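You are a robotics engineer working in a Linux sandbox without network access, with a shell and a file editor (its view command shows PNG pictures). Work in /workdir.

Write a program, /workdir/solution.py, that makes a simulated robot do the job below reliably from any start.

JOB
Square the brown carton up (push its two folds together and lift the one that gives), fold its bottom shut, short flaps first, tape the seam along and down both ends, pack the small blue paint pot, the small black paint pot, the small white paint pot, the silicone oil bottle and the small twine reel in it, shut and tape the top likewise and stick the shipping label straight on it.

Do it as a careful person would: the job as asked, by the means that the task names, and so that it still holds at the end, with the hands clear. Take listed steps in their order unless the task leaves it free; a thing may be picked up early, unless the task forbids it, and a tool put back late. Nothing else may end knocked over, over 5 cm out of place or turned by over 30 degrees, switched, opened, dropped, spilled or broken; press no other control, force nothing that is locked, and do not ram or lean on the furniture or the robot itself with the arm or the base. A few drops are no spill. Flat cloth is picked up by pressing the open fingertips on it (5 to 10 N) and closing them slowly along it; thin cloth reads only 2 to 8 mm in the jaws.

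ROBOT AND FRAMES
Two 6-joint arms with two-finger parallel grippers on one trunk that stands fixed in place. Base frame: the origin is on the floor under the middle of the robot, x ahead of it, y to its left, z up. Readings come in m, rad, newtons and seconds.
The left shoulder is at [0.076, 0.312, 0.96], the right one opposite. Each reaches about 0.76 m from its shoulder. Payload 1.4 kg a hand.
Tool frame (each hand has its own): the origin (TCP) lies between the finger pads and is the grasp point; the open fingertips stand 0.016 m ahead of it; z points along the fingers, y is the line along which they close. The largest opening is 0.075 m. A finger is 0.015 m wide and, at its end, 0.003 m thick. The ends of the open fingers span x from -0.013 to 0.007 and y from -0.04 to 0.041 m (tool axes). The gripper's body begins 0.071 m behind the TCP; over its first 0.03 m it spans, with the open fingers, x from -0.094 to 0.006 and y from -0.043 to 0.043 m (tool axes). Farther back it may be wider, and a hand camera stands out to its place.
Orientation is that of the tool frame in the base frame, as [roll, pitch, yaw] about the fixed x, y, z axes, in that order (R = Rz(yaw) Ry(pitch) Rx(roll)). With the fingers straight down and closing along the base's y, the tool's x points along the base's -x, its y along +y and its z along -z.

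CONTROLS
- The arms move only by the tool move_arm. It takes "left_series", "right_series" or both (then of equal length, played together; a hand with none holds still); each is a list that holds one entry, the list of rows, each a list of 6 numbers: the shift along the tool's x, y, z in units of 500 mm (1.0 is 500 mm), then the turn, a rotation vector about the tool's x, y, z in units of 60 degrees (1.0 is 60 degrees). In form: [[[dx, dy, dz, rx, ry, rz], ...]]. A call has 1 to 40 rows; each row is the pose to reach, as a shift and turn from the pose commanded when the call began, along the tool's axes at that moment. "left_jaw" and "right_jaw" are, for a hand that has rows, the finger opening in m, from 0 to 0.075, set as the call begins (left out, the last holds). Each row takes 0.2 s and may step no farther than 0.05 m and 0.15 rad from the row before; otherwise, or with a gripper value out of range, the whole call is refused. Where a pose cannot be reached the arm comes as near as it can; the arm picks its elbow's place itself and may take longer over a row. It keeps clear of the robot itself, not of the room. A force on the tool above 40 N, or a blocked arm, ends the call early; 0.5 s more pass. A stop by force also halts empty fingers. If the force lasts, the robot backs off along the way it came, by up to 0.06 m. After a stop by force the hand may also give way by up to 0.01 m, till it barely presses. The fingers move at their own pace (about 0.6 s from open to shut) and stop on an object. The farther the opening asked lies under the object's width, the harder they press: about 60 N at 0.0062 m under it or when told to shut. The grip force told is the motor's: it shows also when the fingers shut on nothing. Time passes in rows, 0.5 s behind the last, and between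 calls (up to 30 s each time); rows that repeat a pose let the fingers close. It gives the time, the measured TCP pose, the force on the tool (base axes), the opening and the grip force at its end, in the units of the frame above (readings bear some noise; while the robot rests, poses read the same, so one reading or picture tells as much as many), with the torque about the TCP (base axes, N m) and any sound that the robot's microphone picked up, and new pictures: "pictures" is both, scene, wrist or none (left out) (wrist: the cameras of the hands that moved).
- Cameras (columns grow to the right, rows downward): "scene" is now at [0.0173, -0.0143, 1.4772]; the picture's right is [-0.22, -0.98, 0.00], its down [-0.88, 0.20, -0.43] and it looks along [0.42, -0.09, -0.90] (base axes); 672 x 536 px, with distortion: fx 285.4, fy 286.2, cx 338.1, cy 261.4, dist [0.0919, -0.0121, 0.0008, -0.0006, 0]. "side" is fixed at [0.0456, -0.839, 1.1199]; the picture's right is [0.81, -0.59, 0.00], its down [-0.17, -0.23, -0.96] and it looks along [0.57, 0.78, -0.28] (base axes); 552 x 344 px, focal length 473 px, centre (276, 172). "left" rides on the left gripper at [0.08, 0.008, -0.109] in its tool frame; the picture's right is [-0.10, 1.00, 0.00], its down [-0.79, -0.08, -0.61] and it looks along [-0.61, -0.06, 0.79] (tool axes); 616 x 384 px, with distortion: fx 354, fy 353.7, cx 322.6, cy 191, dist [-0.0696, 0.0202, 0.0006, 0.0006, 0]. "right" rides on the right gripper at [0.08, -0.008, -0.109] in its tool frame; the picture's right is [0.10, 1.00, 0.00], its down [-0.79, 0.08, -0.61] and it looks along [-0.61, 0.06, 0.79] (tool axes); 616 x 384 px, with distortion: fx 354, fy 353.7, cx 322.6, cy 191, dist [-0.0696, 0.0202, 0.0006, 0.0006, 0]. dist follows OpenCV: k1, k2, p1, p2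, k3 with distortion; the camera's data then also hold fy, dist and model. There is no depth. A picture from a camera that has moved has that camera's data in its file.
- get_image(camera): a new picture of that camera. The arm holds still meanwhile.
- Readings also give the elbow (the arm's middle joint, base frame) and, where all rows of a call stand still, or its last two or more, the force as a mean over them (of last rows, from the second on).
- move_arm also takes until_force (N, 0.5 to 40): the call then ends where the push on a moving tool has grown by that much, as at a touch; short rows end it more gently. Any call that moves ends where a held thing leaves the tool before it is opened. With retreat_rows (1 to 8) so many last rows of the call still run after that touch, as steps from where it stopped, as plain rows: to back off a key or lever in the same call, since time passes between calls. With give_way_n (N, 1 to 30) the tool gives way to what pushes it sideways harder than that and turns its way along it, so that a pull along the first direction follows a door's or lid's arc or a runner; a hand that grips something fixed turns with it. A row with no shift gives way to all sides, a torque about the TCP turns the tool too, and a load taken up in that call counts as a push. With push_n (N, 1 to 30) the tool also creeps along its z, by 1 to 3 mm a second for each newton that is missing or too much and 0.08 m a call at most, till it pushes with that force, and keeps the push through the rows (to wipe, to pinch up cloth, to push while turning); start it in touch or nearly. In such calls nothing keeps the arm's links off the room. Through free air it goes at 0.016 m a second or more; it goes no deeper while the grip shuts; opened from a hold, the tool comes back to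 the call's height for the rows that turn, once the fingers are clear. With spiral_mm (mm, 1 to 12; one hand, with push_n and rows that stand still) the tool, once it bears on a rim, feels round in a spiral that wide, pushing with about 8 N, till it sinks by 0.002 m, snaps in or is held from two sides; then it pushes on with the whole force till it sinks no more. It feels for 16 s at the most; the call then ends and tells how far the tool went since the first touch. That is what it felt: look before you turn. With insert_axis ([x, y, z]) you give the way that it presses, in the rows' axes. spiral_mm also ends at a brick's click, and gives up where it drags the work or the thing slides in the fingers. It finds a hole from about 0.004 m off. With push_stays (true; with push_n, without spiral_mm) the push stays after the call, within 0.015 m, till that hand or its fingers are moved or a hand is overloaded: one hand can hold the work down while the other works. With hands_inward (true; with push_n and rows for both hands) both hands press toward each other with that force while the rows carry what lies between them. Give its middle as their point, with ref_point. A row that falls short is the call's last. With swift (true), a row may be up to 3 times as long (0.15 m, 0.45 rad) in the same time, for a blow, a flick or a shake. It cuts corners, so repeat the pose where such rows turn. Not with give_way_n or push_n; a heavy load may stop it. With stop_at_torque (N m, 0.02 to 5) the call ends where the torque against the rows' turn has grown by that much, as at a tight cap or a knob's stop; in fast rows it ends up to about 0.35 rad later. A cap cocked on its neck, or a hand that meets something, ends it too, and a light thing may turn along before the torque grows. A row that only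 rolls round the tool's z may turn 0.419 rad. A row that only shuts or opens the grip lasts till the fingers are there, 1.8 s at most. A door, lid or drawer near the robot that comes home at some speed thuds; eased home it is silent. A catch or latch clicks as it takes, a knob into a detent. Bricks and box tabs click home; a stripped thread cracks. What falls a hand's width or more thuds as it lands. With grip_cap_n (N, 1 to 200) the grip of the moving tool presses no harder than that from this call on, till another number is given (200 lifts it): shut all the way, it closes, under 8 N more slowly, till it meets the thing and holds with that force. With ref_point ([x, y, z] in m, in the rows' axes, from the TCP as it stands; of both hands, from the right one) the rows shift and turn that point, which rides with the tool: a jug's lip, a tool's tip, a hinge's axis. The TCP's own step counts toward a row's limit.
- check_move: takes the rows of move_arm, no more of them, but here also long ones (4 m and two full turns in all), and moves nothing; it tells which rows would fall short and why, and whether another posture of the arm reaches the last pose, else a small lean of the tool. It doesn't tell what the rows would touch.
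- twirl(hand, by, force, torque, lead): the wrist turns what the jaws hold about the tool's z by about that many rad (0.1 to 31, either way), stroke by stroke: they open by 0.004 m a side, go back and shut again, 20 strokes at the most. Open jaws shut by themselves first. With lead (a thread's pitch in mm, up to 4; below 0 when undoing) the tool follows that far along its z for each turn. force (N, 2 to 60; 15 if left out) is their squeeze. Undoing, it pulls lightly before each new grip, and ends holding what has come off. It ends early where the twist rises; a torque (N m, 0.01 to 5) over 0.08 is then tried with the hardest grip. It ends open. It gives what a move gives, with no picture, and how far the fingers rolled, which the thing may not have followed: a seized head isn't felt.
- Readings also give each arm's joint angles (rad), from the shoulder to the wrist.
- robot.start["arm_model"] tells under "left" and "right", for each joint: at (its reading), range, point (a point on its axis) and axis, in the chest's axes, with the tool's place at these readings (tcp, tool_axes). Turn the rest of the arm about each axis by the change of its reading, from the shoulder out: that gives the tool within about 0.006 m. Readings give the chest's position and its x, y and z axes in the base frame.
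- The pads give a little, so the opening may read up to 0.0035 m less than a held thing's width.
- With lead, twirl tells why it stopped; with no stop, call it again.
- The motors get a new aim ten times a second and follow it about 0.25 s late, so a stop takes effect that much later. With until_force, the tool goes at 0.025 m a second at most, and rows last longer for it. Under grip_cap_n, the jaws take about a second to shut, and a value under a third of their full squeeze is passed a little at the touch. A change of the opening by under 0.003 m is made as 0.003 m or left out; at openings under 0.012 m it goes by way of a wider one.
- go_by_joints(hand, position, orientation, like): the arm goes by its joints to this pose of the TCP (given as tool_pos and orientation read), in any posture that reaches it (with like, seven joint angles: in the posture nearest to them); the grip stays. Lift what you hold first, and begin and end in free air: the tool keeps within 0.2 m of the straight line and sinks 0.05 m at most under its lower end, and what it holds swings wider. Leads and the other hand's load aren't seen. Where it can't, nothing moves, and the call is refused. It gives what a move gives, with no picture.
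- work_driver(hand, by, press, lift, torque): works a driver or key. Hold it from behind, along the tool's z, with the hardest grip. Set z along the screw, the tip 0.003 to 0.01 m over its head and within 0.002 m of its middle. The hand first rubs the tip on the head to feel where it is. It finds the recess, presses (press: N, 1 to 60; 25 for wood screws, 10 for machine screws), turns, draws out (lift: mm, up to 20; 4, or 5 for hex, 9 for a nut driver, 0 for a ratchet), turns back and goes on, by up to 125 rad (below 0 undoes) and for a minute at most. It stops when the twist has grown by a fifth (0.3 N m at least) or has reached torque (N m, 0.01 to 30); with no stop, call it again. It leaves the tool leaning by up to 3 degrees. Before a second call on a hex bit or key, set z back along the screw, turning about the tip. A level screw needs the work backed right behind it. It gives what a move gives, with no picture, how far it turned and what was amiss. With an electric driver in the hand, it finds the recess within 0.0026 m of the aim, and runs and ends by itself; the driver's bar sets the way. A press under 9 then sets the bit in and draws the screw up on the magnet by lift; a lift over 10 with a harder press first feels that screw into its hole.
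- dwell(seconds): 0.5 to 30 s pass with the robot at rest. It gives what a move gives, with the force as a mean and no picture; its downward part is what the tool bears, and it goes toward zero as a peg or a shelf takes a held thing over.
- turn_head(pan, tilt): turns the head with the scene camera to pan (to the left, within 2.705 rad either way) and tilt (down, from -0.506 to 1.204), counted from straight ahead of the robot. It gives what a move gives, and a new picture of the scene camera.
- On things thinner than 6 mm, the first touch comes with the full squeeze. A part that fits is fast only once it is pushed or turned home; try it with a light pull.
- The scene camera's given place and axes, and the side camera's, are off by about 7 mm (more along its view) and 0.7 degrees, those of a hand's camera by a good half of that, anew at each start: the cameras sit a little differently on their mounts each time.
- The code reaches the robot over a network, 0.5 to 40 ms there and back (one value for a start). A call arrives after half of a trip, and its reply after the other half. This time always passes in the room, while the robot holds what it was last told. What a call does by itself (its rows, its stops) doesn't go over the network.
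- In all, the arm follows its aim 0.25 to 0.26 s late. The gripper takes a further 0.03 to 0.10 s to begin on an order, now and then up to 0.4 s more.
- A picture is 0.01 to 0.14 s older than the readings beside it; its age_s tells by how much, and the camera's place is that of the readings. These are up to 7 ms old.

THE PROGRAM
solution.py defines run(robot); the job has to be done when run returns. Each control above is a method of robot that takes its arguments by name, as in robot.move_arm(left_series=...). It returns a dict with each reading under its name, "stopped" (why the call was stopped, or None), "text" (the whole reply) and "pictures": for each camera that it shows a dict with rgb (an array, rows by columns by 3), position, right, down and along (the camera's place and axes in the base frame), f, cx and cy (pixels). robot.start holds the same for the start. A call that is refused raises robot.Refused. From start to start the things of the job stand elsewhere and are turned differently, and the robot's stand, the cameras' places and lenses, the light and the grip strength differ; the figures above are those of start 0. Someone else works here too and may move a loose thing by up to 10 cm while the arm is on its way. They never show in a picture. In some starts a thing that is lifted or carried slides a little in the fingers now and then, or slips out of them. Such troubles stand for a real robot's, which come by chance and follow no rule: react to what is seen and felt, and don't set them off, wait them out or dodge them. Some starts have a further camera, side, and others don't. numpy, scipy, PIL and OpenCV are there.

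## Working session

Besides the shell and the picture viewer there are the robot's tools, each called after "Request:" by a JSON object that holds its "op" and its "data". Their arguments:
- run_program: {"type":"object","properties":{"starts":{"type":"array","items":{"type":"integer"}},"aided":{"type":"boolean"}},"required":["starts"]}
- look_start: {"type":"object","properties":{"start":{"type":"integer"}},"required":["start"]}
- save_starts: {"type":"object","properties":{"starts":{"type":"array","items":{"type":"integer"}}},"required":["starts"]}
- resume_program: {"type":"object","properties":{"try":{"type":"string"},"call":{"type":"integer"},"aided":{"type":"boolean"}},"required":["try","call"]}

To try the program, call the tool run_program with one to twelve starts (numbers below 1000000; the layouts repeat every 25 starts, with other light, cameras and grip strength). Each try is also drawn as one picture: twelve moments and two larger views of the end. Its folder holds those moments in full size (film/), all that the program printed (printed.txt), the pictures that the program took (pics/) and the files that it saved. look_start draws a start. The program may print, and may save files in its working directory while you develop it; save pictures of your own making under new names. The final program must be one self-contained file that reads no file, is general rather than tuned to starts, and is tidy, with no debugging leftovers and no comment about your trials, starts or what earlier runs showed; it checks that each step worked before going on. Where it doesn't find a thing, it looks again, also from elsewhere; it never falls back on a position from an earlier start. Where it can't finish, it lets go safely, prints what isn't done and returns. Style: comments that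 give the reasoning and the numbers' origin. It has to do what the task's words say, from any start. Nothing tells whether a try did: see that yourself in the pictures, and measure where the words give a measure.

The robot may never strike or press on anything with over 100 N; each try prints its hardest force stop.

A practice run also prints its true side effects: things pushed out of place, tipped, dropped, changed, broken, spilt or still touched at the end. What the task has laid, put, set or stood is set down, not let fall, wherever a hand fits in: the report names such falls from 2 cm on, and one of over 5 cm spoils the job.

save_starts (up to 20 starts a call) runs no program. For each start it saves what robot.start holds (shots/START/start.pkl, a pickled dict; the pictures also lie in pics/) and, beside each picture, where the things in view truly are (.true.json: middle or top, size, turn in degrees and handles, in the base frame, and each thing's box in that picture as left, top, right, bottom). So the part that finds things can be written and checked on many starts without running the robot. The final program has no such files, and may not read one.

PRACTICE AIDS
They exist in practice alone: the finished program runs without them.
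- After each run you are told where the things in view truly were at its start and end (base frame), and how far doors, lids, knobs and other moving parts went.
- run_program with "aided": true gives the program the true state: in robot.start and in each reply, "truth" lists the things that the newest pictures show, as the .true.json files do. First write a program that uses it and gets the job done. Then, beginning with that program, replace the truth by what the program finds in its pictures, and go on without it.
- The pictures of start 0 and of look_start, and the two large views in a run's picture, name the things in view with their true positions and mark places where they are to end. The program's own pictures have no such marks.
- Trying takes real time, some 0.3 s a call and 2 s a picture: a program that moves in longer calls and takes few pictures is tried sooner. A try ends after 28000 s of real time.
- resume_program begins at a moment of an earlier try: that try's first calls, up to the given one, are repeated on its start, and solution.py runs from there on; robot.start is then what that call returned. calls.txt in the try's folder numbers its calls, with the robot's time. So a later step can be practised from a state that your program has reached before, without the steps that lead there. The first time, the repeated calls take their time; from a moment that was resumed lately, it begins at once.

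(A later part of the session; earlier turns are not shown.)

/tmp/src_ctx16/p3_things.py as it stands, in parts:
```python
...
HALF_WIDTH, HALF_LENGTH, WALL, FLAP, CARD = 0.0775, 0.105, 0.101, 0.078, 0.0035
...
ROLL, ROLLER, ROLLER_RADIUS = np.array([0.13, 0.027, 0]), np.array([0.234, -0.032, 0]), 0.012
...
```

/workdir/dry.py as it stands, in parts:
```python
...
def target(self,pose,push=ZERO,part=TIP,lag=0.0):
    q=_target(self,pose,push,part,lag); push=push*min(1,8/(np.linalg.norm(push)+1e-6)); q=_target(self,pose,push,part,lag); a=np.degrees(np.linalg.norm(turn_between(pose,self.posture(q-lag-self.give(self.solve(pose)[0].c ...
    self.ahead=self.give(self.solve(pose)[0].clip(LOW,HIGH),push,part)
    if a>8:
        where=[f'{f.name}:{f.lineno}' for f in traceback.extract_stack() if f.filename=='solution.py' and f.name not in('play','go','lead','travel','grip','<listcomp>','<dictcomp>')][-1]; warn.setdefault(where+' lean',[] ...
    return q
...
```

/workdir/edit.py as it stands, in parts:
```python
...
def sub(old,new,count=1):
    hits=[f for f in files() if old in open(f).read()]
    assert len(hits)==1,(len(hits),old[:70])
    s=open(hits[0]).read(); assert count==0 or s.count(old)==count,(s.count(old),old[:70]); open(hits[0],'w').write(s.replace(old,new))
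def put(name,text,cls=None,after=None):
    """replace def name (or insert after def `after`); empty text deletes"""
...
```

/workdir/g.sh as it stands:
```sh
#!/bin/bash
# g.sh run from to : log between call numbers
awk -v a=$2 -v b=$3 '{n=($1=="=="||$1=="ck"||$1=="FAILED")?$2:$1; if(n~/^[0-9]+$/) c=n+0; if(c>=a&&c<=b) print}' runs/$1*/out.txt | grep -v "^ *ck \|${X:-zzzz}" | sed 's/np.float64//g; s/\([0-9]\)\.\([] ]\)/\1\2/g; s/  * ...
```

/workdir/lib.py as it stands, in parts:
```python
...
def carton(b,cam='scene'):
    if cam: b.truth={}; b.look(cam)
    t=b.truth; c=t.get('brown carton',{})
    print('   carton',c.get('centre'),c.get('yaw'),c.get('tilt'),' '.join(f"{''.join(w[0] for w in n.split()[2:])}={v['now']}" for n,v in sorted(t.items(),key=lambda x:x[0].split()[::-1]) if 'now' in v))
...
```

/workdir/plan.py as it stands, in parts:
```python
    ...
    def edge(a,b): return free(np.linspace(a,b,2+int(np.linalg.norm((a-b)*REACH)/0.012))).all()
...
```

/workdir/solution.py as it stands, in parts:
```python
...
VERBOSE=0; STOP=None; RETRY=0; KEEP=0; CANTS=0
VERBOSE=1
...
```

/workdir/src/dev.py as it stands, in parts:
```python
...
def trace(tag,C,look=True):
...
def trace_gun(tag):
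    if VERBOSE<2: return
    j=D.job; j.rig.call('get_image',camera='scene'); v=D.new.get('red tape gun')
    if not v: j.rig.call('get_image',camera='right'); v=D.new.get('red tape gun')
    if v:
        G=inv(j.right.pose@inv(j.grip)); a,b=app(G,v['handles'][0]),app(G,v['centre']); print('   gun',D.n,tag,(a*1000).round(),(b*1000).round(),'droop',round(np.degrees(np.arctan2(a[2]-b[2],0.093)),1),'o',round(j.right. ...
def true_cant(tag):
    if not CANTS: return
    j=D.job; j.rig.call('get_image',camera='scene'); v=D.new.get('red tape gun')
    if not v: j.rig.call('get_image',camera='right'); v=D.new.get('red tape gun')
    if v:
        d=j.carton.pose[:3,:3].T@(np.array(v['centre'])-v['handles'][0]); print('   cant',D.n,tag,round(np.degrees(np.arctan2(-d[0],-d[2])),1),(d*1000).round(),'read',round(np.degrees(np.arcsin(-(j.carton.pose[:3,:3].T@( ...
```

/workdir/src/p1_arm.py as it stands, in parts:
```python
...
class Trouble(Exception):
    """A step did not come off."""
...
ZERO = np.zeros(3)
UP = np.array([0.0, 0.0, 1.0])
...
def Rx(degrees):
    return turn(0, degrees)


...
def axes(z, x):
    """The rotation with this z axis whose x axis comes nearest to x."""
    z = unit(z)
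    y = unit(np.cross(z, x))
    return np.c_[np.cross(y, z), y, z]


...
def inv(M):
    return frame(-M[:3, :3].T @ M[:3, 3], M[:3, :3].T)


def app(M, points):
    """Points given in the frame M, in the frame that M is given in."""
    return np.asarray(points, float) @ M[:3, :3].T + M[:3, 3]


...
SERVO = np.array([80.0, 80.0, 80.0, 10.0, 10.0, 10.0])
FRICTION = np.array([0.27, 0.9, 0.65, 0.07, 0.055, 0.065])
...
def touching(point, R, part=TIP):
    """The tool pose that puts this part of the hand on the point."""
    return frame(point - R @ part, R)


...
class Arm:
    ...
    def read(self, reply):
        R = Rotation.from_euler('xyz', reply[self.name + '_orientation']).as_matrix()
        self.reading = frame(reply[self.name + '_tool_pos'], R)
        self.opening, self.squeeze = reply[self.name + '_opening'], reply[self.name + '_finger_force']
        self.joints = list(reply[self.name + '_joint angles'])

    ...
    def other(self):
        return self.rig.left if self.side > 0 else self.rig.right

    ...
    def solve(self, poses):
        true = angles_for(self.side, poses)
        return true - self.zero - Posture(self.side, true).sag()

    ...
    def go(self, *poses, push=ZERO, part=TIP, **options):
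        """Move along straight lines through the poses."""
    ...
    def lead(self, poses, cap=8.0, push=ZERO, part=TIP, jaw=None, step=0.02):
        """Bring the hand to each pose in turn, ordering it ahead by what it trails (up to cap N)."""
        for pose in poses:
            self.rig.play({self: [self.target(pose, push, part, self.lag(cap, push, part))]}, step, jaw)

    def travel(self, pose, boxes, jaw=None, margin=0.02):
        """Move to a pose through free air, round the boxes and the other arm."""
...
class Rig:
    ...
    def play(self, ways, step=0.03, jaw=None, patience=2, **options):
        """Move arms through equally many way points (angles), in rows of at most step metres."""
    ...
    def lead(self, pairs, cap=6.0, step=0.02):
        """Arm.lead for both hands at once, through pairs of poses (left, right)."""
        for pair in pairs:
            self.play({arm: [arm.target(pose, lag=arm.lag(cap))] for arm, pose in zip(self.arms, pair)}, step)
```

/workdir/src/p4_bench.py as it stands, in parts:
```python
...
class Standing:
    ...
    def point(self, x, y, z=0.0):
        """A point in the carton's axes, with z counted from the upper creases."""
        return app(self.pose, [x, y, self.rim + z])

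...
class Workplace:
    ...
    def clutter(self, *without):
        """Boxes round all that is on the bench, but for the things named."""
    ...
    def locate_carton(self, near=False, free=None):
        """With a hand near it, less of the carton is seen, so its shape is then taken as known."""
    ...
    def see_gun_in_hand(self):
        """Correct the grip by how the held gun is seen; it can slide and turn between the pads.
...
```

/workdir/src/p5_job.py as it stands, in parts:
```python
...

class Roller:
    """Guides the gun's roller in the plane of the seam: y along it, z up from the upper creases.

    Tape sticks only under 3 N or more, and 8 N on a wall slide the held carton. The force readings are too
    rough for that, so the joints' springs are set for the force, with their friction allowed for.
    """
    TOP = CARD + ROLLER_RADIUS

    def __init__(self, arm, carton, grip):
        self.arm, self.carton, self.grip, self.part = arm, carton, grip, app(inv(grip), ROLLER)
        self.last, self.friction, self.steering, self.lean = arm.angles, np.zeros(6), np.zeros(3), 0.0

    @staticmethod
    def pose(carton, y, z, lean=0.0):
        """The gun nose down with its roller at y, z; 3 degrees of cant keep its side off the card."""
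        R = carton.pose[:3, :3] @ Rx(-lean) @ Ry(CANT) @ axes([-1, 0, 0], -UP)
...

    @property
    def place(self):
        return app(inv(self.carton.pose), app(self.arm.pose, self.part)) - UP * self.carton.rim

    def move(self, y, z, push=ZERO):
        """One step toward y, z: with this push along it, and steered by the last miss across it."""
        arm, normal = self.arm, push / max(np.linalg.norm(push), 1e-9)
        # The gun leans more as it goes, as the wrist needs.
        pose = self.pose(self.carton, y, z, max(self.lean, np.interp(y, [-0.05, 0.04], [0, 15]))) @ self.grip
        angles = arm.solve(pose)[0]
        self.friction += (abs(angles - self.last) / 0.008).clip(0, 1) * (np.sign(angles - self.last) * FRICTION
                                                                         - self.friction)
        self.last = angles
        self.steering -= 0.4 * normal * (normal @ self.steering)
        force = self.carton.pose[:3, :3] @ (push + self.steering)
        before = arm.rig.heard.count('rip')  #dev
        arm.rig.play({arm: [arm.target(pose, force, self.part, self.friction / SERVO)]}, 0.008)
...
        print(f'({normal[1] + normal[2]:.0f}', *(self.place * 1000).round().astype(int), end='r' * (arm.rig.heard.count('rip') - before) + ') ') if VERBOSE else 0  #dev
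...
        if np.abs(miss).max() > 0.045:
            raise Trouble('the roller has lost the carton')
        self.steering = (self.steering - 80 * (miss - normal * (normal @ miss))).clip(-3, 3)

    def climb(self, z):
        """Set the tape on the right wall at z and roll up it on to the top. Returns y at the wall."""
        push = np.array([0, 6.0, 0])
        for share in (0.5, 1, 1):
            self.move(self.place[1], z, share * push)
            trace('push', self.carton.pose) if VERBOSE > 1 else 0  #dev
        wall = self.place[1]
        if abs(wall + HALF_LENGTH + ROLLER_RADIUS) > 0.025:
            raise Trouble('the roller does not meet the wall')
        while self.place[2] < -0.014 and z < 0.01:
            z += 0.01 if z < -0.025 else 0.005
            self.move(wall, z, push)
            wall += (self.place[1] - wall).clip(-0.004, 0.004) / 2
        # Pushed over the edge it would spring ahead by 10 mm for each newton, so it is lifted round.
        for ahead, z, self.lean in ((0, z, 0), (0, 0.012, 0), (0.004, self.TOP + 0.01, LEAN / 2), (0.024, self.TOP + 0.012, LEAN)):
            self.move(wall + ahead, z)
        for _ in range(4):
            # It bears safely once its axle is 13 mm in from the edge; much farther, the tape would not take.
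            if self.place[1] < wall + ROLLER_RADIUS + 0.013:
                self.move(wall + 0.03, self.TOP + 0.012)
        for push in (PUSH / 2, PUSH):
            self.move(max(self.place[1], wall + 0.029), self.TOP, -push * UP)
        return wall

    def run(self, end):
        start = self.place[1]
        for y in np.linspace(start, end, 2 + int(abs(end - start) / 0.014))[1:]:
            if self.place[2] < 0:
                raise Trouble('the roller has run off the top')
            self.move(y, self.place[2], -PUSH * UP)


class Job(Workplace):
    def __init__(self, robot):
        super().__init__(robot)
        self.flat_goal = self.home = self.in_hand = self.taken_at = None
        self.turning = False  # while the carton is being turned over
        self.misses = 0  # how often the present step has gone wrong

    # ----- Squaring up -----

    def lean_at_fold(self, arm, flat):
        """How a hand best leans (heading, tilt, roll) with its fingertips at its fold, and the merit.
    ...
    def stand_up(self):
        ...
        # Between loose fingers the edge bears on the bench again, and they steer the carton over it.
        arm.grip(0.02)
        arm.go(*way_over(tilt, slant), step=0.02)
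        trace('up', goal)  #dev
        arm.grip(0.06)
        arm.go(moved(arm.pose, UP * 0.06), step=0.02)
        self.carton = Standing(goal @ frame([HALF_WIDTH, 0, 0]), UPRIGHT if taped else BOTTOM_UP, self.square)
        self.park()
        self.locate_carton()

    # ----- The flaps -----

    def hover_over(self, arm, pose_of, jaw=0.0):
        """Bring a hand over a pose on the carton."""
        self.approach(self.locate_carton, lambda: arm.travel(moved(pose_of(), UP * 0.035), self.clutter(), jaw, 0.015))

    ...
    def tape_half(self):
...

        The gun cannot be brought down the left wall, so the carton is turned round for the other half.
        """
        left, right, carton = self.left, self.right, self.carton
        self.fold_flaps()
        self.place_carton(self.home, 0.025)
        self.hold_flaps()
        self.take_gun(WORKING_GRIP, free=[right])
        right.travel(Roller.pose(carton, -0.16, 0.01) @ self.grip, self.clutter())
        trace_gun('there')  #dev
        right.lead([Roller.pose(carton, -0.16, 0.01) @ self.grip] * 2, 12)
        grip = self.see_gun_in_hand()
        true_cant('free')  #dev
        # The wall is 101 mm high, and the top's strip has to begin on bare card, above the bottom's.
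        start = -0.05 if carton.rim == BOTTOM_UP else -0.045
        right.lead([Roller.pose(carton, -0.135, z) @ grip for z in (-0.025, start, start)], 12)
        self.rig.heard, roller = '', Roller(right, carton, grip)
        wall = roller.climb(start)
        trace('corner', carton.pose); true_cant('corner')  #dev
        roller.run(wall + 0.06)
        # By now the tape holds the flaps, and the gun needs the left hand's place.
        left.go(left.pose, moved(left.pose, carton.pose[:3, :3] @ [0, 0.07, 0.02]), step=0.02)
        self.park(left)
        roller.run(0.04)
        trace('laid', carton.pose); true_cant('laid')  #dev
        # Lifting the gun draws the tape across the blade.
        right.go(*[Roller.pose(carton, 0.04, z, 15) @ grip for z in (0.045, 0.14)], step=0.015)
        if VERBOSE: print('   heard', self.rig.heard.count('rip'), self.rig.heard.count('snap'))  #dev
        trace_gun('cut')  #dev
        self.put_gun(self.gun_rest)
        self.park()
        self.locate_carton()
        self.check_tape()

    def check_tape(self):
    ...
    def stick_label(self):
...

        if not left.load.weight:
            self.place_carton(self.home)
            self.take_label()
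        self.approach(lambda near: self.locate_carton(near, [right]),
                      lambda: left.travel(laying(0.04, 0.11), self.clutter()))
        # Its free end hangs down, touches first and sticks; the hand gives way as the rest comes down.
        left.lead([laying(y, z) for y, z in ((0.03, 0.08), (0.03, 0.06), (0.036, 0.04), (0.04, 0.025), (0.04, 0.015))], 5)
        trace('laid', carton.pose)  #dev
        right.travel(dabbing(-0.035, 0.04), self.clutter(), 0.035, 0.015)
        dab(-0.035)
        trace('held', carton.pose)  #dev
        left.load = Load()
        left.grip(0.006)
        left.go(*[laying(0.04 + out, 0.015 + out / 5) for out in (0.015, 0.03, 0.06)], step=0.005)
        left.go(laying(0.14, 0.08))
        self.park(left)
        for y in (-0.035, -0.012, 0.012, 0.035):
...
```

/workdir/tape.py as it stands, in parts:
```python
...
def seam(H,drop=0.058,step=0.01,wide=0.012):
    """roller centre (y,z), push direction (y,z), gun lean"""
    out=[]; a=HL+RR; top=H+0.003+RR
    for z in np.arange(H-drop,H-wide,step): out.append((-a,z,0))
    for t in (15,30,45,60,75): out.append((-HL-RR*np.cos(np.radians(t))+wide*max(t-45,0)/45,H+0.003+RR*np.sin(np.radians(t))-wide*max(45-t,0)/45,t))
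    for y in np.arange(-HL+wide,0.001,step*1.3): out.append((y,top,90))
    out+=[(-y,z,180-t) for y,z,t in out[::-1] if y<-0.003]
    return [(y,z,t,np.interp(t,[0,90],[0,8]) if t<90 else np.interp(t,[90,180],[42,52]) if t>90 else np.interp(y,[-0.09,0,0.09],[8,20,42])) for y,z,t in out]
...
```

View /workdir/v/m.png

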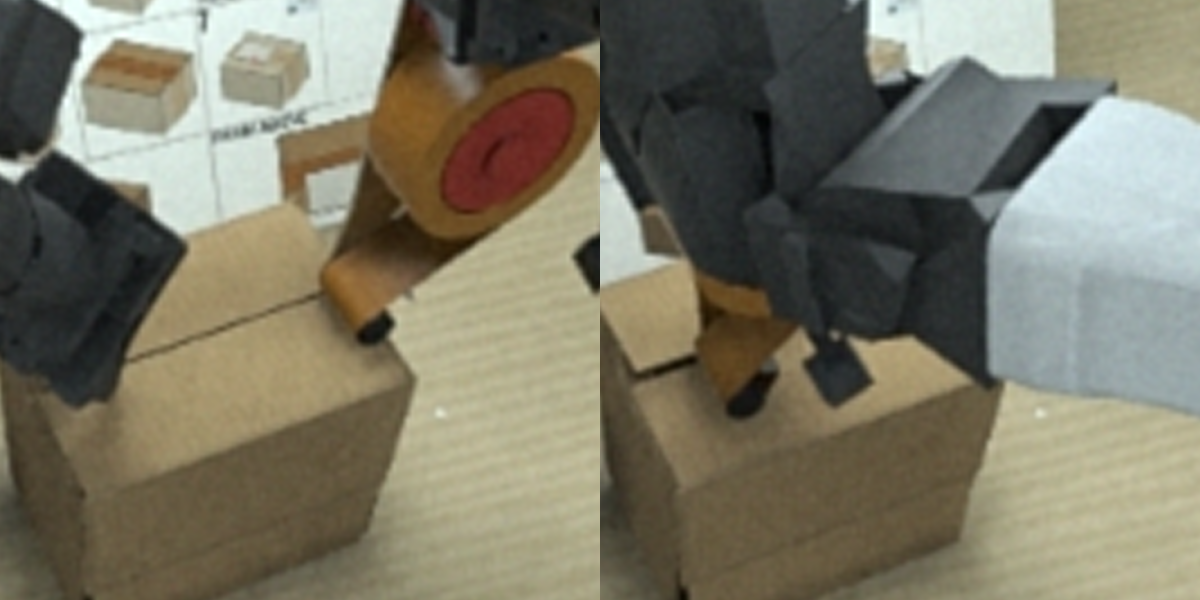

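```bash
cd /workdir && cat > /tmp/e.py <<'E'
from edit import *
put('Roller','''class Roller:
    """Guides the gun's roller in the plane of the seam: y along it, z up from the upper creases.

    Tape sticks only under 3 N or more, and 8 N on a wall slide the held carton. The force readings are too
    rough for that, so the joints' springs are set for the force, with their friction allowed for.
    """
    TOP = CARD + ROLLER_RADIUS

    def __init__(self, arm, carton, grip, aside):
        self.arm, self.carton, self.grip, self.aside, self.part = arm, carton, grip, aside, app(inv(grip), ROLLER)
        self.last, self.friction, self.steering = arm.angles, np.zeros(6), np.zeros(3)

    def pose(self, y, z):
        """The tool's pose with the gun nose down and its roller at y, z. It leans as the wrist needs."""
        R = self.carton.pose[:3, :3] @ Rx(-np.interp(y, [-0.11, -0.05, 0.04], [0, 2, 15])) @ axes([-1, 0, 0], -UP)
        return touching(self.carton.point(self.aside, y, z), R, ROLLER) @ self.grip

    @property
    def place(self):
        return app(inv(self.carton.pose), app(self.arm.pose, self.part)) - [self.aside, 0, self.carton.rim]

    def move(self, y, z, push=ZERO):
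        """One step toward y, z: with this push along it, and steered by the last miss across it."""
        arm, pose, normal = self.arm, self.pose(y, z), push / max(np.linalg.norm(push), 1e-9)
        angles = arm.solve(pose)[0]
        self.friction += (abs(angles - self.last) / 0.008).clip(0, 1) * (np.sign(angles - self.last) * FRICTION
                                                                         - self.friction)
        self.last = angles
        self.steering -= 0.4 * normal * (normal @ self.steering)
        force = self.carton.pose[:3, :3] @ (push + self.steering)
        before = arm.rig.heard.count('rip')  #dev
        arm.rig.play({arm: [arm.target(pose, force, self.part, self.friction / SERVO)]}, 0.008)
        miss = self.place - [0, y, z]
        print(f'({normal[1] + normal[2]:.0f}', *(self.place * 1000).round().astype(int), end='r' * (arm.rig.heard.count('rip') - before) + ') ') if VERBOSE else 0  #dev
        if np.abs(miss).max() > 0.045:
            raise Trouble('the roller has lost the carton')
        self.steering = (self.steering - 80 * (miss - normal * (normal @ miss))).clip(-3, 3)

    def climb(self, z):
        """Set the tape on the right wall at z and roll up it on to the top. Returns y at the wall."""
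        push = np.array([0, 6.0, 0])
        for share in (0.5, 1, 1):
            self.move(self.place[1], z, share * push)
        wall = self.place[1]
        if abs(wall + HALF_LENGTH + ROLLER_RADIUS) > 0.025:
            raise Trouble('the roller does not meet the wall')
        while self.place[2] < -0.014 and z < 0.01:
            z += 0.01 if z < -0.025 else 0.005
            self.move(wall, z, push)
            wall += (self.place[1] - wall).clip(-0.004, 0.004) / 2
        # Pushed over the edge it would spring ahead by 10 mm for each newton, so it is lifted round.
        for ahead, z in ((0, z), (0, 0.012), (0.004, self.TOP + 0.01), (0.024, self.TOP + 0.012)):
            self.move(wall + ahead, z)
        for _ in range(4):
            # It bears safely once its axle is 13 mm in from the edge.
            if self.place[1] < wall + ROLLER_RADIUS + 0.013:
                self.move(wall + 0.03, self.TOP + 0.012)
        for push in (4, 8):
            self.move(max(self.place[1], wall + 0.032), self.TOP, -push * UP)
        return wall

    def run(self, end):
        start = self.place[1]
        for y in np.linspace(start, end, 2 + int(abs(end - start) / 0.014))[1:]:
            if self.place[2] < 0:
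                raise Trouble('the roller has run off the top')
            self.move(y, self.place[2], -8 * UP)
''')
sub("""        right.travel(Roller.pose(carton, -0.16, 0.01) @ self.grip, self.clutter())
        trace_gun('there')  #dev
        right.lead([Roller.pose(carton, -0.16, 0.01) @ self.grip] * 2, 12)
        grip = self.see_gun_in_hand()
        true_cant('free')  #dev
""","""        roller = Roller(right, carton, self.grip, self.asides[0])
        right.travel(roller.pose(-0.16, 0.01), self.clutter())
        trace_gun('there')  #dev
        right.lead([roller.pose(-0.16, 0.01)] * 2, 12)
        roller = Roller(right, carton, self.see_gun_in_hand(), self.asides[0])
""")
sub("""        right.lead([Roller.pose(carton, -0.135, z) @ grip for z in (-0.025, start, start)], 12)
        self.rig.heard, roller = '', Roller(right, carton, grip)
        wall = roller.climb(start)
        trace('corner', carton.pose); true_cant('corner')  #dev
""","""        right.lead([roller.pose(-0.135, z) for z in (-0.025, start, start)], 12)
        self.rig.heard, roller.last = '', right.angles
        wall = roller.climb(start)
        trace('corner', carton.pose)  #dev
""")
sub("""        trace('laid', carton.pose); true_cant('laid')  #dev
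""","""        trace('laid', carton.pose)  #dev
""")
sub("""        right.go(*[Roller.pose(carton, 0.04, z, 15) @ grip for z in (0.045, 0.14)], step=0.015)
""","""        right.go(roller.pose(0.04, 0.045), roller.pose(0.04, 0.14), step=0.015)
""")
sub("""        self.locate_carton()
        self.check_tape()
""","""        self.locate_carton()
        try:
            self.check_tape()
        except Trouble:
            self.asides.append(self.asides.pop(0))
            raise
""")
sub("""        self.misses = 0  # how often the present step has gone wrong
""","""        self.misses = 0  # how often the present step has gone wrong
        # The roller has to be within 15 mm of the seam. Pressed down, it runs 12 mm nearer than it is aimed;
        # where a strip has not taken, the next one is aimed 8 mm to one side, then to the other.
        self.asides = [0.012, 0.02, 0.004]
""")
E
PYTHONPATH=. python /tmp/e.py; grep -n "PUSH\|CANT\|XOFF\|LEAN\b\|Roller" src/p*.py; grep -n "rig.heard\|self.heard" src/p*.py | cut -c1-140; sed -n '/^def pack_/,/^_send/p' src/dev.py | cut -c1-250
```

```text
src/p5_job.py:18:class Roller:
src/p5_job.py:33:        R = carton.pose[:3, :3] @ Rx(-lean) @ Ry(CANT) @ axes([-1, 0, 0], -UP)
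src/p5_job.py:34:        return touching(carton.point(XOFF(y), y, z), R, ROLLER)
src/p5_job.py:53:        miss = self.place - [XOFF(y), y, z]
src/p5_job.py:55:        if CANTS: print('F', np.round(D.reply['right_ft_force'], 1), np.round(D.reply['right_wrist_torque'], 2), np.round(D.reply['left_ft_force'], 1))  #dev
src/p5_job.py:74:        for ahead, z, self.lean in ((0, z, 0), (0, 0.012, 0), (0.004, self.TOP + 0.01, LEAN / 2), (0.024, self.TOP + 0.012, LEAN)):
src/p5_job.py:80:        for push in (PUSH / 2, PUSH):
src/p5_job.py:89:            self.move(y, self.place[2], -PUSH * UP)
src/p5_job.py:572:        right.travel(Roller.pose(carton, -0.16, 0.01) @ self.grip, self.clutter())
src/p5_job.py:574:        right.lead([Roller.pose(carton, -0.16, 0.01) @ self.grip] * 2, 12)
src/p5_job.py:579:        right.lead([Roller.pose(carton, -0.135, z) @ grip for z in (-0.025, start, start)], 12)
src/p5_job.py:580:        self.rig.heard, roller = '', Roller(right, carton, grip)
src/p5_job.py:590:        right.go(*[Roller.pose(carton, 0.04, z, 15) @ grip for z in (0.045, 0.14)], step=0.015)
src/p1_arm.py:479:        self.heard = ''
src/p1_arm.py:489:        self.heard += str(reply.get('heard') or '')
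src/p5_job.py:51:        before = arm.rig.heard.count('rip')  #dev
src/p5_job.py:54:        print(f'({normal[1] + normal[2]:.0f}', *(self.place * 1000).round().astype(int), end='r' * (arm.rig.heard.count('ri
src/p5_job.py:580:        self.rig.heard, roller = '', Roller(right, carton, grip)
src/p5_job.py:591:        if VERBOSE: print('   heard', self.rig.heard.count('rip'), self.rig.heard.count('snap'))  #dev
def pack_(o):
    if isinstance(o,Item): return ('Item',ITEMS.index(o))
    if isinstance(o,(Rig,Eye,Arm)): return ('skip',)
    if isinstance(o,dict): return ('dict',[(pack_(k),pack_(v)) for k,v in o.items()])
    if isinstance(o,list): return ('list',[pack_(v) for v in o])
    if type(o).__name__ in('Standing','Load'): return ('obj',type(o).__name__,pack_(o.__dict__))
    return ('v',o)
def unpack_(o):
    if o[0]=='Item': return ITEMS[o[1]]
    if o[0]=='dict': return {unpack_(k):unpack_(v) for k,v in o[1] if v[0]!='skip'}
    if o[0]=='list': return [unpack_(v) for v in o[1]]
    if o[0]=='obj': x=object.__new__(globals()[o[1]]); x.__dict__.update(unpack_(o[2])); return x
    return o[1]
def parts_(j): return [j,j.left,j.right,j.eye]
def save_ck(j):
    pickle.dump(dict(t=D.t,n=D.n,i=D.i,name=D.name,tool=list(j.right.reading[:3,3])+list(j.left.reading[:3,3]),state=[pack_(o.__dict__) for o in parts_(j)]),open(f'ck{D.n:04d}.pkl','wb'))
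_place=Job.place_carton
def place_carton(self,*a):
    if getattr(D,'name',0): save_ck(self); print('   ck',D.n)
    return _place(self,*a)
Job.place_carton=place_carton
def run(robot):
    sys.stdout=open('out.txt','w',buffering=1); t=robot.start['time']; first=0; t0=_time.time()
    if t>0:
        for f in sorted(glob.glob('/workdir/runs/*/ck*.pkl'))[::-1]:
            c=pickle.load(open(f,'rb'))
            if abs(c['t']-t)<0.3 and np.allclose(c['tool'],robot.start['right_tool_pos']+robot.start['left_tool_pos'],atol=0.0005): break
        else: print('NO CHECKPOINT'); return
        robot.start=dict(robot.start,pictures=pickle.load(open('/workdir/shots/0/start.pkl','rb'))['pictures'])
    j=D.job=Job(robot)
    if t>0:
        for o,s in zip(parts_(j),c['state']): o.__dict__.update(unpack_(s))
        names=[n for n,_ in j.steps()]; first=names.index(c['name']) if c['name'] in names else c['i']; D.n=c['n']; D.t=t; print('resumed',f)
    for i,(name,step) in enumerate(j.steps()):
        if i<first: continue
        print(f'== {D.n} t{D.t:.0f} ({_time.time()-t0:.0f}s) {name}')
        D.i,D.name=i,name
        if i: save_ck(j)
        if STOP and name in STOP: break
        try:
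            if not j.attempt(name,step): print('GAVE UP'); break
        except Exception: print(traceback.format_exc()); break
    else: print(f'== {D.n} t{D.t:.0f} ({_time.time()-t0:.0f}s) DONE')
_send=Rig.sendTraceback (most recent call last):
  File "/tmp/e.py", line 2, in <module>
    put('Roller','''class Roller:
    ~~~^^^^^^^^^^^^^^^^^^^^^^^^^^
        """Guides the gun's roller in the plane of the seam: y along it, z up from the upper creases.
        ^^^^^^^^^^^^^^^^^^^^^^^^^^^^^^^^^^^^^^^^^^^^^^^^^^^^^^^^^^^^^^^^^^^^^^^^^^^^^^^^^^^^^^^^^^^^^
    ...<64 lines>...
                self.move(y, self.place[2], -8 * UP)
                ^^^^^^^^^^^^^^^^^^^^^^^^^^^^^^^^^^^^
    ''')
    ^^^^
  File "/workdir/edit.py", line 19, in put
    assert len(hits)==1,(name,len(hits))
           ^^^^^^^^^^^^
AssertionError: ('Roller', 0)
```

```bash
cd /workdir && cat edit.py; python - <<'E'
s=open('/tmp/e.py').read()
s=s.replace("put('Roller','''class Roller:","NEW=('''class Roller:",1).replace("''')\nsub(","''')\nf='/workdir/src/p5_job.py'; t=open(f).read(); open(f,'w').write(t[:t.index('class Roller:')]+NEW+'\\n\\n'+t[t.index('class Job('):])\nsub(",1)
open('/tmp/e.py','w').write(s)
E
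PYTHONPATH=. python /tmp/e.py; grep -n "PUSH\|CANT\|XOFF\|LEAN\b\|Roller" src/p*.py
```

```text
"""helpers for editing the sources"""
import re,glob
def files(): return sorted(glob.glob('/workdir/src/*.py'))
def sub(old,new,count=1):
    hits=[f for f in files() if old in open(f).read()]
    assert len(hits)==1,(len(hits),old[:70])
    s=open(hits[0]).read(); assert count==0 or s.count(old)==count,(s.count(old),old[:70]); open(hits[0],'w').write(s.replace(old,new))
def put(name,text,cls=None,after=None):
    """replace def name (or insert after def `after`); empty text deletes"""
    hits=[]; text=text.lstrip("\n")
    for f in files():
        if f.endswith('dev.py'): continue
        s=open(f).read(); a=s.find(f'class {cls}') if cls else 0
        if a<0: continue
        ind='    ' if (text.startswith(' ') or cls or not text) else ''
        m=re.compile(rf'^(?:{ind}@\w+\n)?{ind}def {after or name}\(',re.M).search(s,a)
        if m:
            e=re.compile(rf'\n\n+(?= {{0,{len(ind)}}}[^ \n])|\n*\Z').search(s,m.end()); hits.append((f,s,m.start(),e))
    assert len(hits)==1,(name,len(hits))
    f,s,a,e=hits[0]; text=text.strip('\n'); gap='\n\n' if text.startswith(' ') else '\n\n\n'
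    if after: s=s[:e.start()]+gap+text+s[e.start():]
    elif text: s=s[:a]+text+s[e.start():]
    else: s=s[:a]+s[e.end():]
    open(f,'w').write(s)
src/p5_job.py:18:class Roller:
src/p5_job.py:570:        roller = Roller(right, carton, self.grip, self.asides[0])
src/p5_job.py:574:        roller = Roller(right, carton, self.see_gun_in_hand(), self.asides[0])
```

```bash
cd /workdir && sed -n '/    def take_gun/,$p' src/p4_bench.py; sed -n '/    def back_off/,$p' src/p5_job.py
```

```text
    def take_gun(self, grip, free=None):
        arm = self.right

        def locate(near):
            self.gun = self.track('tape gun', gun, self.gun, range(-30, 31, 10), hand=near and arm, free=free).pose
            return self.gun

        def hover():
            arm.travel(moved(self.gun @ grip, UP * 0.07), self.clutter(), jaw=0.06)

        self.approach(locate, hover)
        pose = self.gun @ grip
        arm.lead([moved(pose, UP * z) for z in (0.045, 0.025, 0.01, 0, 0)], step=0.012)
        if not HANDLE[0] < arm.grip(0, FULL_GRIP) < HANDLE[1]:
            raise Trouble("the fingers missed the gun's handle")
        self.hold_gun(grip)
        trace_gun('grip')  #dev
        arm.go(moved(pose, UP * 0.02), moved(pose, UP * 0.1), step=0.02)
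        trace_gun('lifted')  #dev
        self.feel_gun()

    def hold_gun(self, grip):
        self.grip = grip
        self.right.load = Load(np.c_[app(inv(grip), GUN_BALLS[:, :3]), GUN_BALLS[:, 3]], GUN_WEIGHT,
                               app(inv(grip), GUN_MIDDLE))

    def feel_gun(self):
        if self.right.opening < HANDLE[0]:
            raise Trouble('the gun has slipped out of the fingers')

    def see_gun_in_hand(self):
        """Correct the grip by how the held gun is seen; it can slide and turn between the pads.

        The head sees the arm's own error too. Returns a grip that makes up for that, for use near here.
        """
        pictures = [self.eye.scene(), self.eye.take('right')]
        tool, (head, hand) = self.right.pose, [picture.pose for picture in pictures]
        shifts = cuboid(*[np.arange(-0.012, 0.013, 0.003)] * 2, [0])

        def held(grip):
            return gun(tool @ inv(grip))

        def fitted(grip):
            pictures[0].pose = head
            shift = pictures[0].best_shift(held(grip), shifts)[0]
            pictures[0].pose = moved(head, -shift)
            # The pads' normal is the tool's y, so it slides along x and z and turns about y.
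            x, _, share = fit(pictures, lambda x: held(grip @ twist(x[:6])),
                              [0.008, 0.001, 0.004, 0.015, 0.06, 0.015, 0.004, 0.004, 0.004],
                              (0.016, 0.01, 0.006, 0.004), lambda x: [moved(head, -shift - x[6:]), hand])
            print('   droop', np.degrees(turn_between(self.grip, grip)).round(), 'arm', ((shift + x[6:]) * 1000).round()); check_held(x[:6], share, pictures, tool @ inv(grip @ twist(x[:6])), tool @ inv(self.grip))  #dev
            return share, grip @ twist(x[:6]), shift + x[6:]

        # Its weight turns it by 2.5 degrees in the pads. Another angle has to fit clearly better.
        best = max((self.grip @ frame(R=Ry(droop)) for droop in range(-24, 25, 4)),
                   key=lambda grip: pictures[0].best_shift(held(grip), shifts)[1]
                   + pictures[1].best_shift(held(grip), ZERO[None])[1])
        usual, other = fitted(self.grip @ frame([0, 0, 0.002], Ry(2.5))), fitted(best)
        share, grip, shift = other if other[0] > usual[0] + 0.06 else usual
        if share < 0.4:
            raise Trouble('the gun is not as expected in the hand')
        self.hold_gun(grip)
        return grip @ inv(moved(tool, shift)) @ tool

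    def put_gun(self, place):
        arm, pose = self.right, place @ self.grip
        arm.travel(moved(pose, UP * 0.09), self.clutter())
        self.feel_gun()
        arm.lead([moved(pose, UP * 0.04), moved(pose, UP * 0.012)])
        # With the weight no longer allowed for, the soft arm lets the gun down on the bench.
        arm.load, self.grip, self.gun = Load(), None, place
        arm.go(pose, step=0.01)
        arm.grip(0.06)
        arm.go(moved(pose, UP * 0.09))

    def plain_grip(self, *places):
        return self.right.choose(PLAIN_GRIPS, lambda grip: [moved(place @ grip, UP * z) for place in places
                                                            for z in (0, 0.07)])[0]

    def rest_for_gun(self):
        """A bare place, as far to the right as can be, at which both grips reach the gun."""
        picture, grips = self.eye.scene(), (self.plain_grip(self.gun), WORKING_GRIP)
        bare = np.maximum(picture.layer('bench'), picture.draw([points for points, _ in gun(self.gun)]) > 0)
        head = np.r_[RING * 0.06 + ROLL, RING[::2] * 0.03 + ROLLER, RING[::2] * 0.03 + [0.19, -0.01, 0]]
        places = [frame([x, y, TABLE + GUN_HEIGHT], Rz(yaw)) for x, y, yaw
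                  in itertools.product(np.arange(0.22, 0.43, 0.02), np.arange(-0.77, -0.52, 0.02), range(0, 46, 5))]

        def cost(place):
            taken = 1 - picture.at(bare, picture.project(app(place, head - UP * GUN_HEIGHT))).mean()
            return 2 * taken + 0.7 * app(place, ROLL)[1]

        # The gun rests on its roll, which has to be well on the bench.
        return self.right.choose([place for place in places if app(place, ROLL)[0] > self.edge + 0.065],
                                 lambda place: [moved(place @ grip, UP * z) for grip in grips for z in (0, 0.07)],
                                 cost=cost)[0]
    def back_off(self, arm):
        """Take the strain off a hand, and draw it away from what it works on."""
        self.rig.play({arm: [arm.angles + arm.give(arm.angles)]})
        if arm.load.weight:
            arm.go(moved(arm.pose, UP * np.clip(TABLE + 0.25 - arm.pose[2, 3], 0.02, 0.2)), step=0.02)
        elif apart(arm.pose, PARKED[arm.name]) > 0.06:
            if arm.squeeze > 0.7 and arm.opening > 0.001:
                arm.grip(min(arm.opening + 0.025, 0.075))
            arm.go(moved(arm.pose @ frame([0, 0, -0.04]), UP * 0.02), step=0.015)

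    def let_go(self):
        """Bring the hands clear, and set down the gun or an item that they still hold."""
        def put_away(arm):
            if arm is self.right and self.grip is not None:
                if arm.opening > HANDLE[0]:
                    self.put_gun(self.gun_rest)
                arm.load, self.grip = Load(), None
            elif self.in_hand and arm.load.weight:
                if arm.opening > self.in_hand.held / 2:
                    self.set_down(arm, self.taken_at)
                arm.load, self.in_hand = Load(), None

        for move, arm in itertools.product((self.back_off, put_away, self.park), (self.right, self.left)):
            try:
                move(arm)
            except Trouble as why:
                print(f'While letting go: {why}.')

    def take_stock(self):
        """After a mishap the carton may stand or lie in another way than is thought."""
        if self.edge is None:
            return
        self.park()
        if self.turning:
            self.see_which_way_up()
        elif self.carton is None:
            self.see_open_carton()
        if self.carton is not None:
            self.see_flaps()

    def attempt(self, name, step):
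        """Each step begins by looking at how things are, so it can simply be done again."""
        for self.misses in range(TRIES):
            try:
                if self.misses:
                    self.take_stock()
                step()
                return True
            except Trouble as why:
                print(f'Could not {name}: {why}.')
                print('FAILED', D.n, [f'{f.name}:{f.lineno}' for f in traceback.extract_tb(why.__traceback__)][1:])  #dev
                if not RETRY: return False  #dev
                self.let_go()
        return False


def run(robot):
    job = Job(robot)
    steps = job.steps()
    for done, (name, step) in enumerate(steps):
        if not job.attempt(name, step):
            left_over = steps[done:-1]
            if job.gun_rest is not None and not job.attempt(*steps[-1]):
                left_over.append(steps[-1])
            print('Not done: ' + '; '.join(name for name, _ in left_over) + '.')
            return
    print('The job is done.')
```

```bash
cd /workdir && cat > /tmp/e.py <<'E'
from edit import *
sub("""        self.rig.heard, roller.last = '', right.angles
""","""        self.rig.heard = ''  #dev
""")
sub("""        push = np.array([0, 6.0, 0])
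        for share in (0.5, 1, 1):""","""        push, self.last = np.array([0, 6.0, 0]), self.arm.angles
        for share in (0.5, 1, 1):""")
sub("""        self.heard = ''
""","""        self.heard = ''  #dev
""")
sub("""        self.heard += str(reply.get('heard') or '')
""","""        self.heard += str(reply.get('heard') or '')  #dev
""")
E
PYTHONPATH=. python /tmp/e.py; W=230 ./g.sh 123_start35 500 560; echo; W=230 ./g.sh 123_start45 325 370; sed -n '518,523p' runs/123_start35/calls.txt; sed -n '333,339p' runs/123_start45/calls.txt
```

```text
 509 held 39 l [-0 69 187] o44 F[-1 4 9]
 510 C [0.454 -0.226] -3 [88 90 90 90 90] 1.00 0.82 0.6 e [-3 2] bb=90 fb=90 lb=91 rb=94
 511 see tape gun [0.224 -0.774] 16 0.99 0.85 0.9 e 
 513 see tape gun [0.22 -0.771] 15 0.89 0.83 0.3 e [2 -0 0] 1 
 heard 521 thud
 lost 521 ['right'] 
 DEV 521 right 175mm 63deg [0.33 -0.52 0.49 -0.53 -0.04 -0.62] 24 STOP
Could not tape the second half of the bottom seam: a move ended early: stopped in row 16 (right hand): the held thing left the tool; the commanded pose is now the measured one.
FAILED 521 ['tape_half:2048', 'travel:461', 'play:515']
 528 C [0.454 -0.225] -3 [89 90 90 88 90] 1.00 0.91 0.5 e 
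 flaps [90 90 90 90] bb=90 fb=90 lb=91 lw=88
 533 C [0.455 -0.225] -3 [89 90 90 87 90] 1.00 0.91 0.5 e 
 535 C [0.454 -0.225] -3 [89 90 90 87 90] 0.98 0.84 0.6 e [-2 2] bb=90 fb=90 lb=91 rb=94 lw=88
 541 held 39 l [-2 70 187] o44 F[-1 2 11]
 542 C [0.454 -0.225] -3 [89 90 90 90 90] 0.99 0.82 0.6 e [-1 2] bb=90 fb=90 lb=91 rb=94 bt=1
 543 UNSURE tape gun [0.22 -0.771] 15 0.00 0.00 10.0 e 
 543 UNSURE tape gun [0.333 -0.642] 14 0.31 0.21 7.4 e 
 544 UNSURE tape gun [0.345 -0.661] 24 0.31 0.22 6.6 e 
 546 UNSURE tape gun [0.34 -0.651] 16 0.64 0.26 7.2 e 
 548 UNSURE tape gun [0.358 -0.676] 34 0.32 0.21 5.0 e 
Could not tape the second half of the bottom seam: the tape gun is not to be seen.
FAILED 548 ['tape_half:2047', 'take_gun:1391', 'approach:1242', 'locate:1385', 'track:1238', 'find:1227']
 554 C [0.454 -0.224] -3 [89 90 90 89 90] 1.00 0.91 0.5 e 
 flaps [90 90 90 90] bb=90 fb=90 lb=91 bt=1 lw=88
 559 C [0.454 -0.224] -3 [89 90 90 88 90] 1.00 0.91 0.5 e 

 326 C [0.474 -0.221] 8 [89 90 90 90 90] 1.00 0.77 0.9 e [12 13] bb=90 fb=90 lb=97 rb=92 ft=2 lw=88
 327 see tape gun [0.211 -0.729] 0 0.99 0.77 1.8 e 
 329 see tape gun [0.218 -0.736] 1 0.92 0.89 0.4 e [27 1 0] 1 
 heard 337 thud
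 lost 337 ['right'] 
Could not tape the first half of the bottom seam: a move ended early: stopped in row 29 (right hand): the held thing left the tool; the commanded pose is now the measured one.
FAILED 337 ['tape_half:2048', 'travel:461', 'play:515']
 345 C [0.477 -0.225] 9 [88 90 90 88 90] 0.92 0.88 0.7 e 
 flaps [54 90 54 90] bb=53 fb=53 rb=92 rt=3
 350 C [0.477 -0.225] 9 [88 55 90 52 90] 0.99 0.90 0.7 e 
 bar lean (20, 55) [0.131 0.153]
 351 C [0.477 -0.225] 9 [88 55 90 51 90] 0.99 0.90 0.7 e 
 353 C [0.477 -0.225] 9 [88 55 90 51 90] 1.00 0.84 0.7 e [11 13] bb=53 fb=53 lb=97 rb=92 rt=3 lw=88
 360 bar r [64 -56 187] o0 F[-1 1 5]
 362 C [0.48 -0.223] 8 [88 78 90 78 90] 1.00 0.64 1.1 e [10 15] bb=74 fb=74 lb=97 rb=92 rt=3 lw=88
 370 held 40 l [-0 68 189] o44 F[1 2 12] r [57 -56 178] o0 F[0 -1 2]
518 807.2 s move_arm
519 808.9 s move_arm
520 811.2 s move_arm
521 815.2 s move_arm
522 816.1 s move_arm
523 817.1 s move_arm
333 506.8 s move_arm
334 507.5 s move_arm
335 509.3 s move_arm
336 511.6 s move_arm
337 518.5 s move_arm
338 519.5 s move_arm
339 520.6 s move_arm
```

```bash
cd /workdir && sed -n '/^def find_route/,/^class Arm/p' src/p1_arm.py; sed -n '/    def room/,$p' src/p1_arm.py
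```

```text
def find_route(start, goal, room, margin):
    """Way points in joint space along which room(angles) keeps the margin, or None.

    Near an end that has less room the margin is asked to grow only slowly. Detours come from a
    random roadmap whose edges are checked when a shortest path first uses them.
    """
    ends = np.array([start, goal])
    at_ends = np.minimum(room(ends), margin) - 0.002
    dice = np.random.default_rng(0)

    def free(Q):
        return room(Q) >= np.minimum(margin, (at_ends + 0.15 * cdist(Q * LEVERS, ends * LEVERS)).min(1))

    def open_between(a, b):
        return free(np.linspace(a, b, 2 + int(np.linalg.norm((a - b) * LEVERS) / 0.012))).all()

    if open_between(start, goal):
        return [goal]
    for spread in (0.08, 0.14, 0.2):
        Q = start + dice.uniform(-0.2, 1.2, (300, 1)).clip(0, 1) * (goal - start)
        Q += dice.normal(size=Q.shape) * dice.uniform(0.2, 1, (300, 1)) * spread / LEVERS.clip(0.3)
        Q = Q.clip(LOW + 0.08, HIGH - 0.08)
        Q = np.r_[ends, Q[free(Q)][:120]]
        lengths, checked = cdist(Q * LEVERS, Q * LEVERS) ** 1.3, set()
        for _ in range(400):
            cost, onward = dijkstra(lengths, indices=1, return_predecessors=True)
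            if np.isinf(cost[0]):
                break
            way = [0]
            while way[-1] != 1:
                way.append(onward[way[-1]])
            for i, j in zip(way, way[1:]):
                if (i, j) not in checked and not open_between(Q[i], Q[j]):
                    lengths[i, j] = lengths[j, i] = 0
                    break
                checked.add((i, j))
            else:
                return list(Q[way[1:]])
    return None


class Arm:
    def room(self, angles, boxes, opening=0.0, balls=None, behind=0.02):
        """For each row of angles the least distance from the boxes, the balls and the trunk.

        Only the parts of the fingers count whose z lies under behind.
        """
        at, hand = Posture(self.side, angles + self.zero), hand_points(opening)
        hand = np.r_[np.c_[hand, np.zeros(len(hand))][hand[:, 2] < behind], self.load.balls]
        points = np.concatenate([at.carry(hand[:, :3]), at.links], 1)
        gaps = distance(points, boxes)
        if balls is not None:
            between = cdist(points.reshape(-1, 3), balls[:, :3]) - balls[:, 3]
            gaps = np.minimum(gaps, between.min(1).reshape(gaps.shape))
        # The last five balls lie on the upper arm and the elbow, which belong next to the trunk.
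        gaps[:, :-5] = np.minimum(gaps[:, :-5], distance(points[:, :-5], TRUNK))
        return (gaps - np.r_[hand[:, 3], LINK_RADII]).min(1)

    def choose(self, options, poses_of, boxes=(), opening=0.0, behind=0.02, cost=lambda option: 0.0):
        """The option whose poses the arm takes best, and its merit less the option's cost.

        The merit is 0 with 0.12 rad to spare in the joints and 15 mm of room, and falls below that.
        """
        options = list(options)
        q = self.solve([poses_of(option) for option in options])
        joints = spare(q).reshape(len(options), -1).min(1)
        room = self.room(q.clip(LOW, HIGH), boxes, opening, behind=behind).reshape(len(options), -1).min(1)
        merits = 1.5 * (joints - 0.12).clip(None, 0) + 12 * (room - 0.015).clip(None, 0)
        merits -= [cost(option) for option in options]
        self.chosen = joints[merits.argmax()], room[merits.argmax()]  #dev
        return options[merits.argmax()], merits.max()

    def go(self, *poses, push=ZERO, part=TIP, **options):
        """Move along straight lines through the poses."""
        last, way = self.pose, []
        for pose in poses:
            pieces = 1 + int(apart(last, pose) / 0.04)
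            way += [self.target(blend(last, pose, (i + 1) / pieces), push, part) for i in range(pieces)]
            last = pose
        self.rig.play({self: way}, **options)

    def lead(self, poses, cap=8.0, push=ZERO, part=TIP, jaw=None, step=0.02):
        """Bring the hand to each pose in turn, ordering it ahead by what it trails (up to cap N)."""
        for pose in poses:
            self.rig.play({self: [self.target(pose, push, part, self.lag(cap, push, part))]}, step, jaw)

    def travel(self, pose, boxes, jaw=None, margin=0.02):
        """Move to a pose through free air, round the boxes and the other arm."""
        if not self.load.weight and self.squeeze > 5 and self.opening > 0.001:
            self.grip(0.06)  # they have caught something by mistake
        for _ in range(4):
            if self.room(self.angles[None], boxes, self.opening)[0] < 0:
                self.go(moved(self.pose, UP * 0.03))
        opening, balls = max(self.opening, jaw or 0.0), self.other.balls()
        goal = self.target(pose)
        # Where only a narrow way is open, it is taken slowly.
        for margin, step in ((margin, 0.045), (0.005, 0.02)):
            way = find_route(self.angles.clip(LOW, HIGH), goal - self.give(goal),
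                             lambda Q: self.room(Q, [BENCH, *boxes], opening, balls), margin)
            if way is not None:
                return self.rig.play({self: [q + self.give(q) for q in way]}, step, jaw)
            print('    NARROW', D.n, self.name)  #dev
        raise Trouble(f'the {self.name} arm finds no way to {pose[:3, 3].round(2)}')

    def grip(self, jaw, force=None):
        """Set the fingers and wait for them; a force caps this and all later grips."""
        cap = {} if force is None else {'grip_cap_n': force}
        self.rig.play({self: [self.ordered] * 4}, jaw=jaw, **cap)
        return self.opening


class Rig:
    """The robot: its two arms, and the calls that move them."""

    def __init__(self, robot):
        self.robot = robot
        self.left, self.right = Arm(self, 'left'), Arm(self, 'right')
        self.arms = self.left, self.right
        self.heard = ''  #dev

    def call(self, control, **arguments):
        try:
            reply = getattr(self.robot, control)(**arguments)
        except self.robot.Refused as why:
            raise Trouble(f'{control} was refused: {why}') from why
        if 'left_tool_pos' in reply:
            for arm in self.arms:
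                arm.read(reply)
        self.heard += str(reply.get('heard') or '')  #dev
        return reply

    def play(self, ways, step=0.03, jaw=None, patience=2, **options):
        """Move arms through equally many way points (angles), in rows of at most step metres."""
        rows = {arm: [arm.ordered] for arm in ways}
        for points in zip(*ways.values()):
            goals = {arm: q.clip(LOW + 0.005, HIGH - 0.005) for arm, q in zip(ways, points)}
            count = 1
            for arm, goal in goals.items():
                tools = Posture(arm.side, np.linspace(rows[arm][-1], goal, 11)).tools
                for A, B in zip(tools, tools[1:]):
                    # A row may turn 0.15 rad; short rows turn less in proportion.
                    turned = np.linalg.norm(turn_between(A, B)) / min(0.135, 6 * step)
                    count = max(count, int(np.ceil(10 * max(apart(A, B) / step, turned))))
            for arm, goal in goals.items():
                rows[arm] += list(np.linspace(rows[arm][-1], goal, count + 1)[1:])
        idle = {arm: [arm.ordered] for arm in self.arms if arm not in ways}
        for first in range(1, len(rows[arm]), 40):
            stopped = self.send({arm: Q[first:first + 40] for arm, Q in rows.items()}, jaw, options)
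            if not stopped:
                continue
            # Fingers that only brush past a flap count as having held it and lost it.
            brushed = 'left the tool' in stopped and not any(arm.load.weight for arm in ways)
            row = re.search(r'row (\d+)', stopped)
            if not row or not (brushed or 'short by' in stopped and patience):
                raise Trouble(f'a move ended early: {stopped}')
            if brushed and idle:
                self.play(idle)
            rest = {arm: Q[first + int(row[1]) - brushed:] for arm, Q in rows.items()}
            if rest[arm]:
                self.play(rest, step, jaw, patience - (not brushed), **options)
            return

    def send(self, rows, jaw, options):
        """One call of move_arm. Returns why it ended early, or None."""
        arguments = dict(options)
        tools = {arm: [arm.sent, *Posture(arm.side, Q).tools] for arm, Q in rows.items()}
        for arm in rows:
            arguments[arm.name + '_series'] = [[
                np.r_[app(inv(arm.sent), M[:3, 3]) / 0.5, turn_between(arm.sent, M) / (np.pi / 3)].tolist()
                for M in tools[arm][1:]]]
            if jaw is not None:
                arguments[arm.name + '_jaw'] = float(jaw)
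        reply = self.call('move_arm', **arguments)
        if reply['stopped']:
            # After a stop of either arm, the rows of both count from where the hands are.
            for arm in self.arms:
                arm.sent = arm.reading
            print('    STOP' if 'left the tool' not in reply['stopped'] else '    lost', D.n, [a.name for a in rows], reply['stopped'][:90] if 'left the tool' not in reply['stopped'] else '')  #dev
            return reply['stopped']
        short = {arm: re.search(r'row (\d+).*short by ([\d.]+) m and ([\d.]+) rad', str(text))
                 for arm in rows for key, text in reply.items() if key.startswith(arm.name + ' hand')}
        short = {arm: found for arm, found in short.items() if found}
        for arm in rows:
            # A row that falls short is the call's last, for both arms.
            last = min([int(found[1]) for found in short.values()] + [len(rows[arm])])
            before, arm.sent = tools[arm][last - 1:last + 1]
            if arm in short:
                missing = max(float(short[arm][2]) / (apart(before, arm.sent) + 0.002),
                              float(short[arm][3]) / (np.linalg.norm(turn_between(before, arm.sent)) + 0.02))
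                self.order_anew(arm, blend(arm.sent, before, min(1.5 * missing, 1)))
        return next((found[0] for found in short.values()), None)

    def order_anew(self, arm, tool):
        """The robot does not tell where it aims after a row fell short, so it is given a pose outright."""
        arm.sent = tool
        try:
            self.call('go_by_joints', hand=arm.name, position=tool[:3, 3].tolist(), like=arm.joints,
                      orientation=Rotation.from_matrix(tool[:3, :3]).as_euler('xyz').tolist())
        except Trouble as why:
            print(f'The {arm.name} arm may aim some millimetres off: {why}.')

    def lead(self, pairs, cap=6.0, step=0.02):
        """Arm.lead for both hands at once, through pairs of poses (left, right)."""
        for pair in pairs:
            self.play({arm: [arm.target(pose, lag=arm.lag(cap))] for arm, pose in zip(self.arms, pair)}, step)
```

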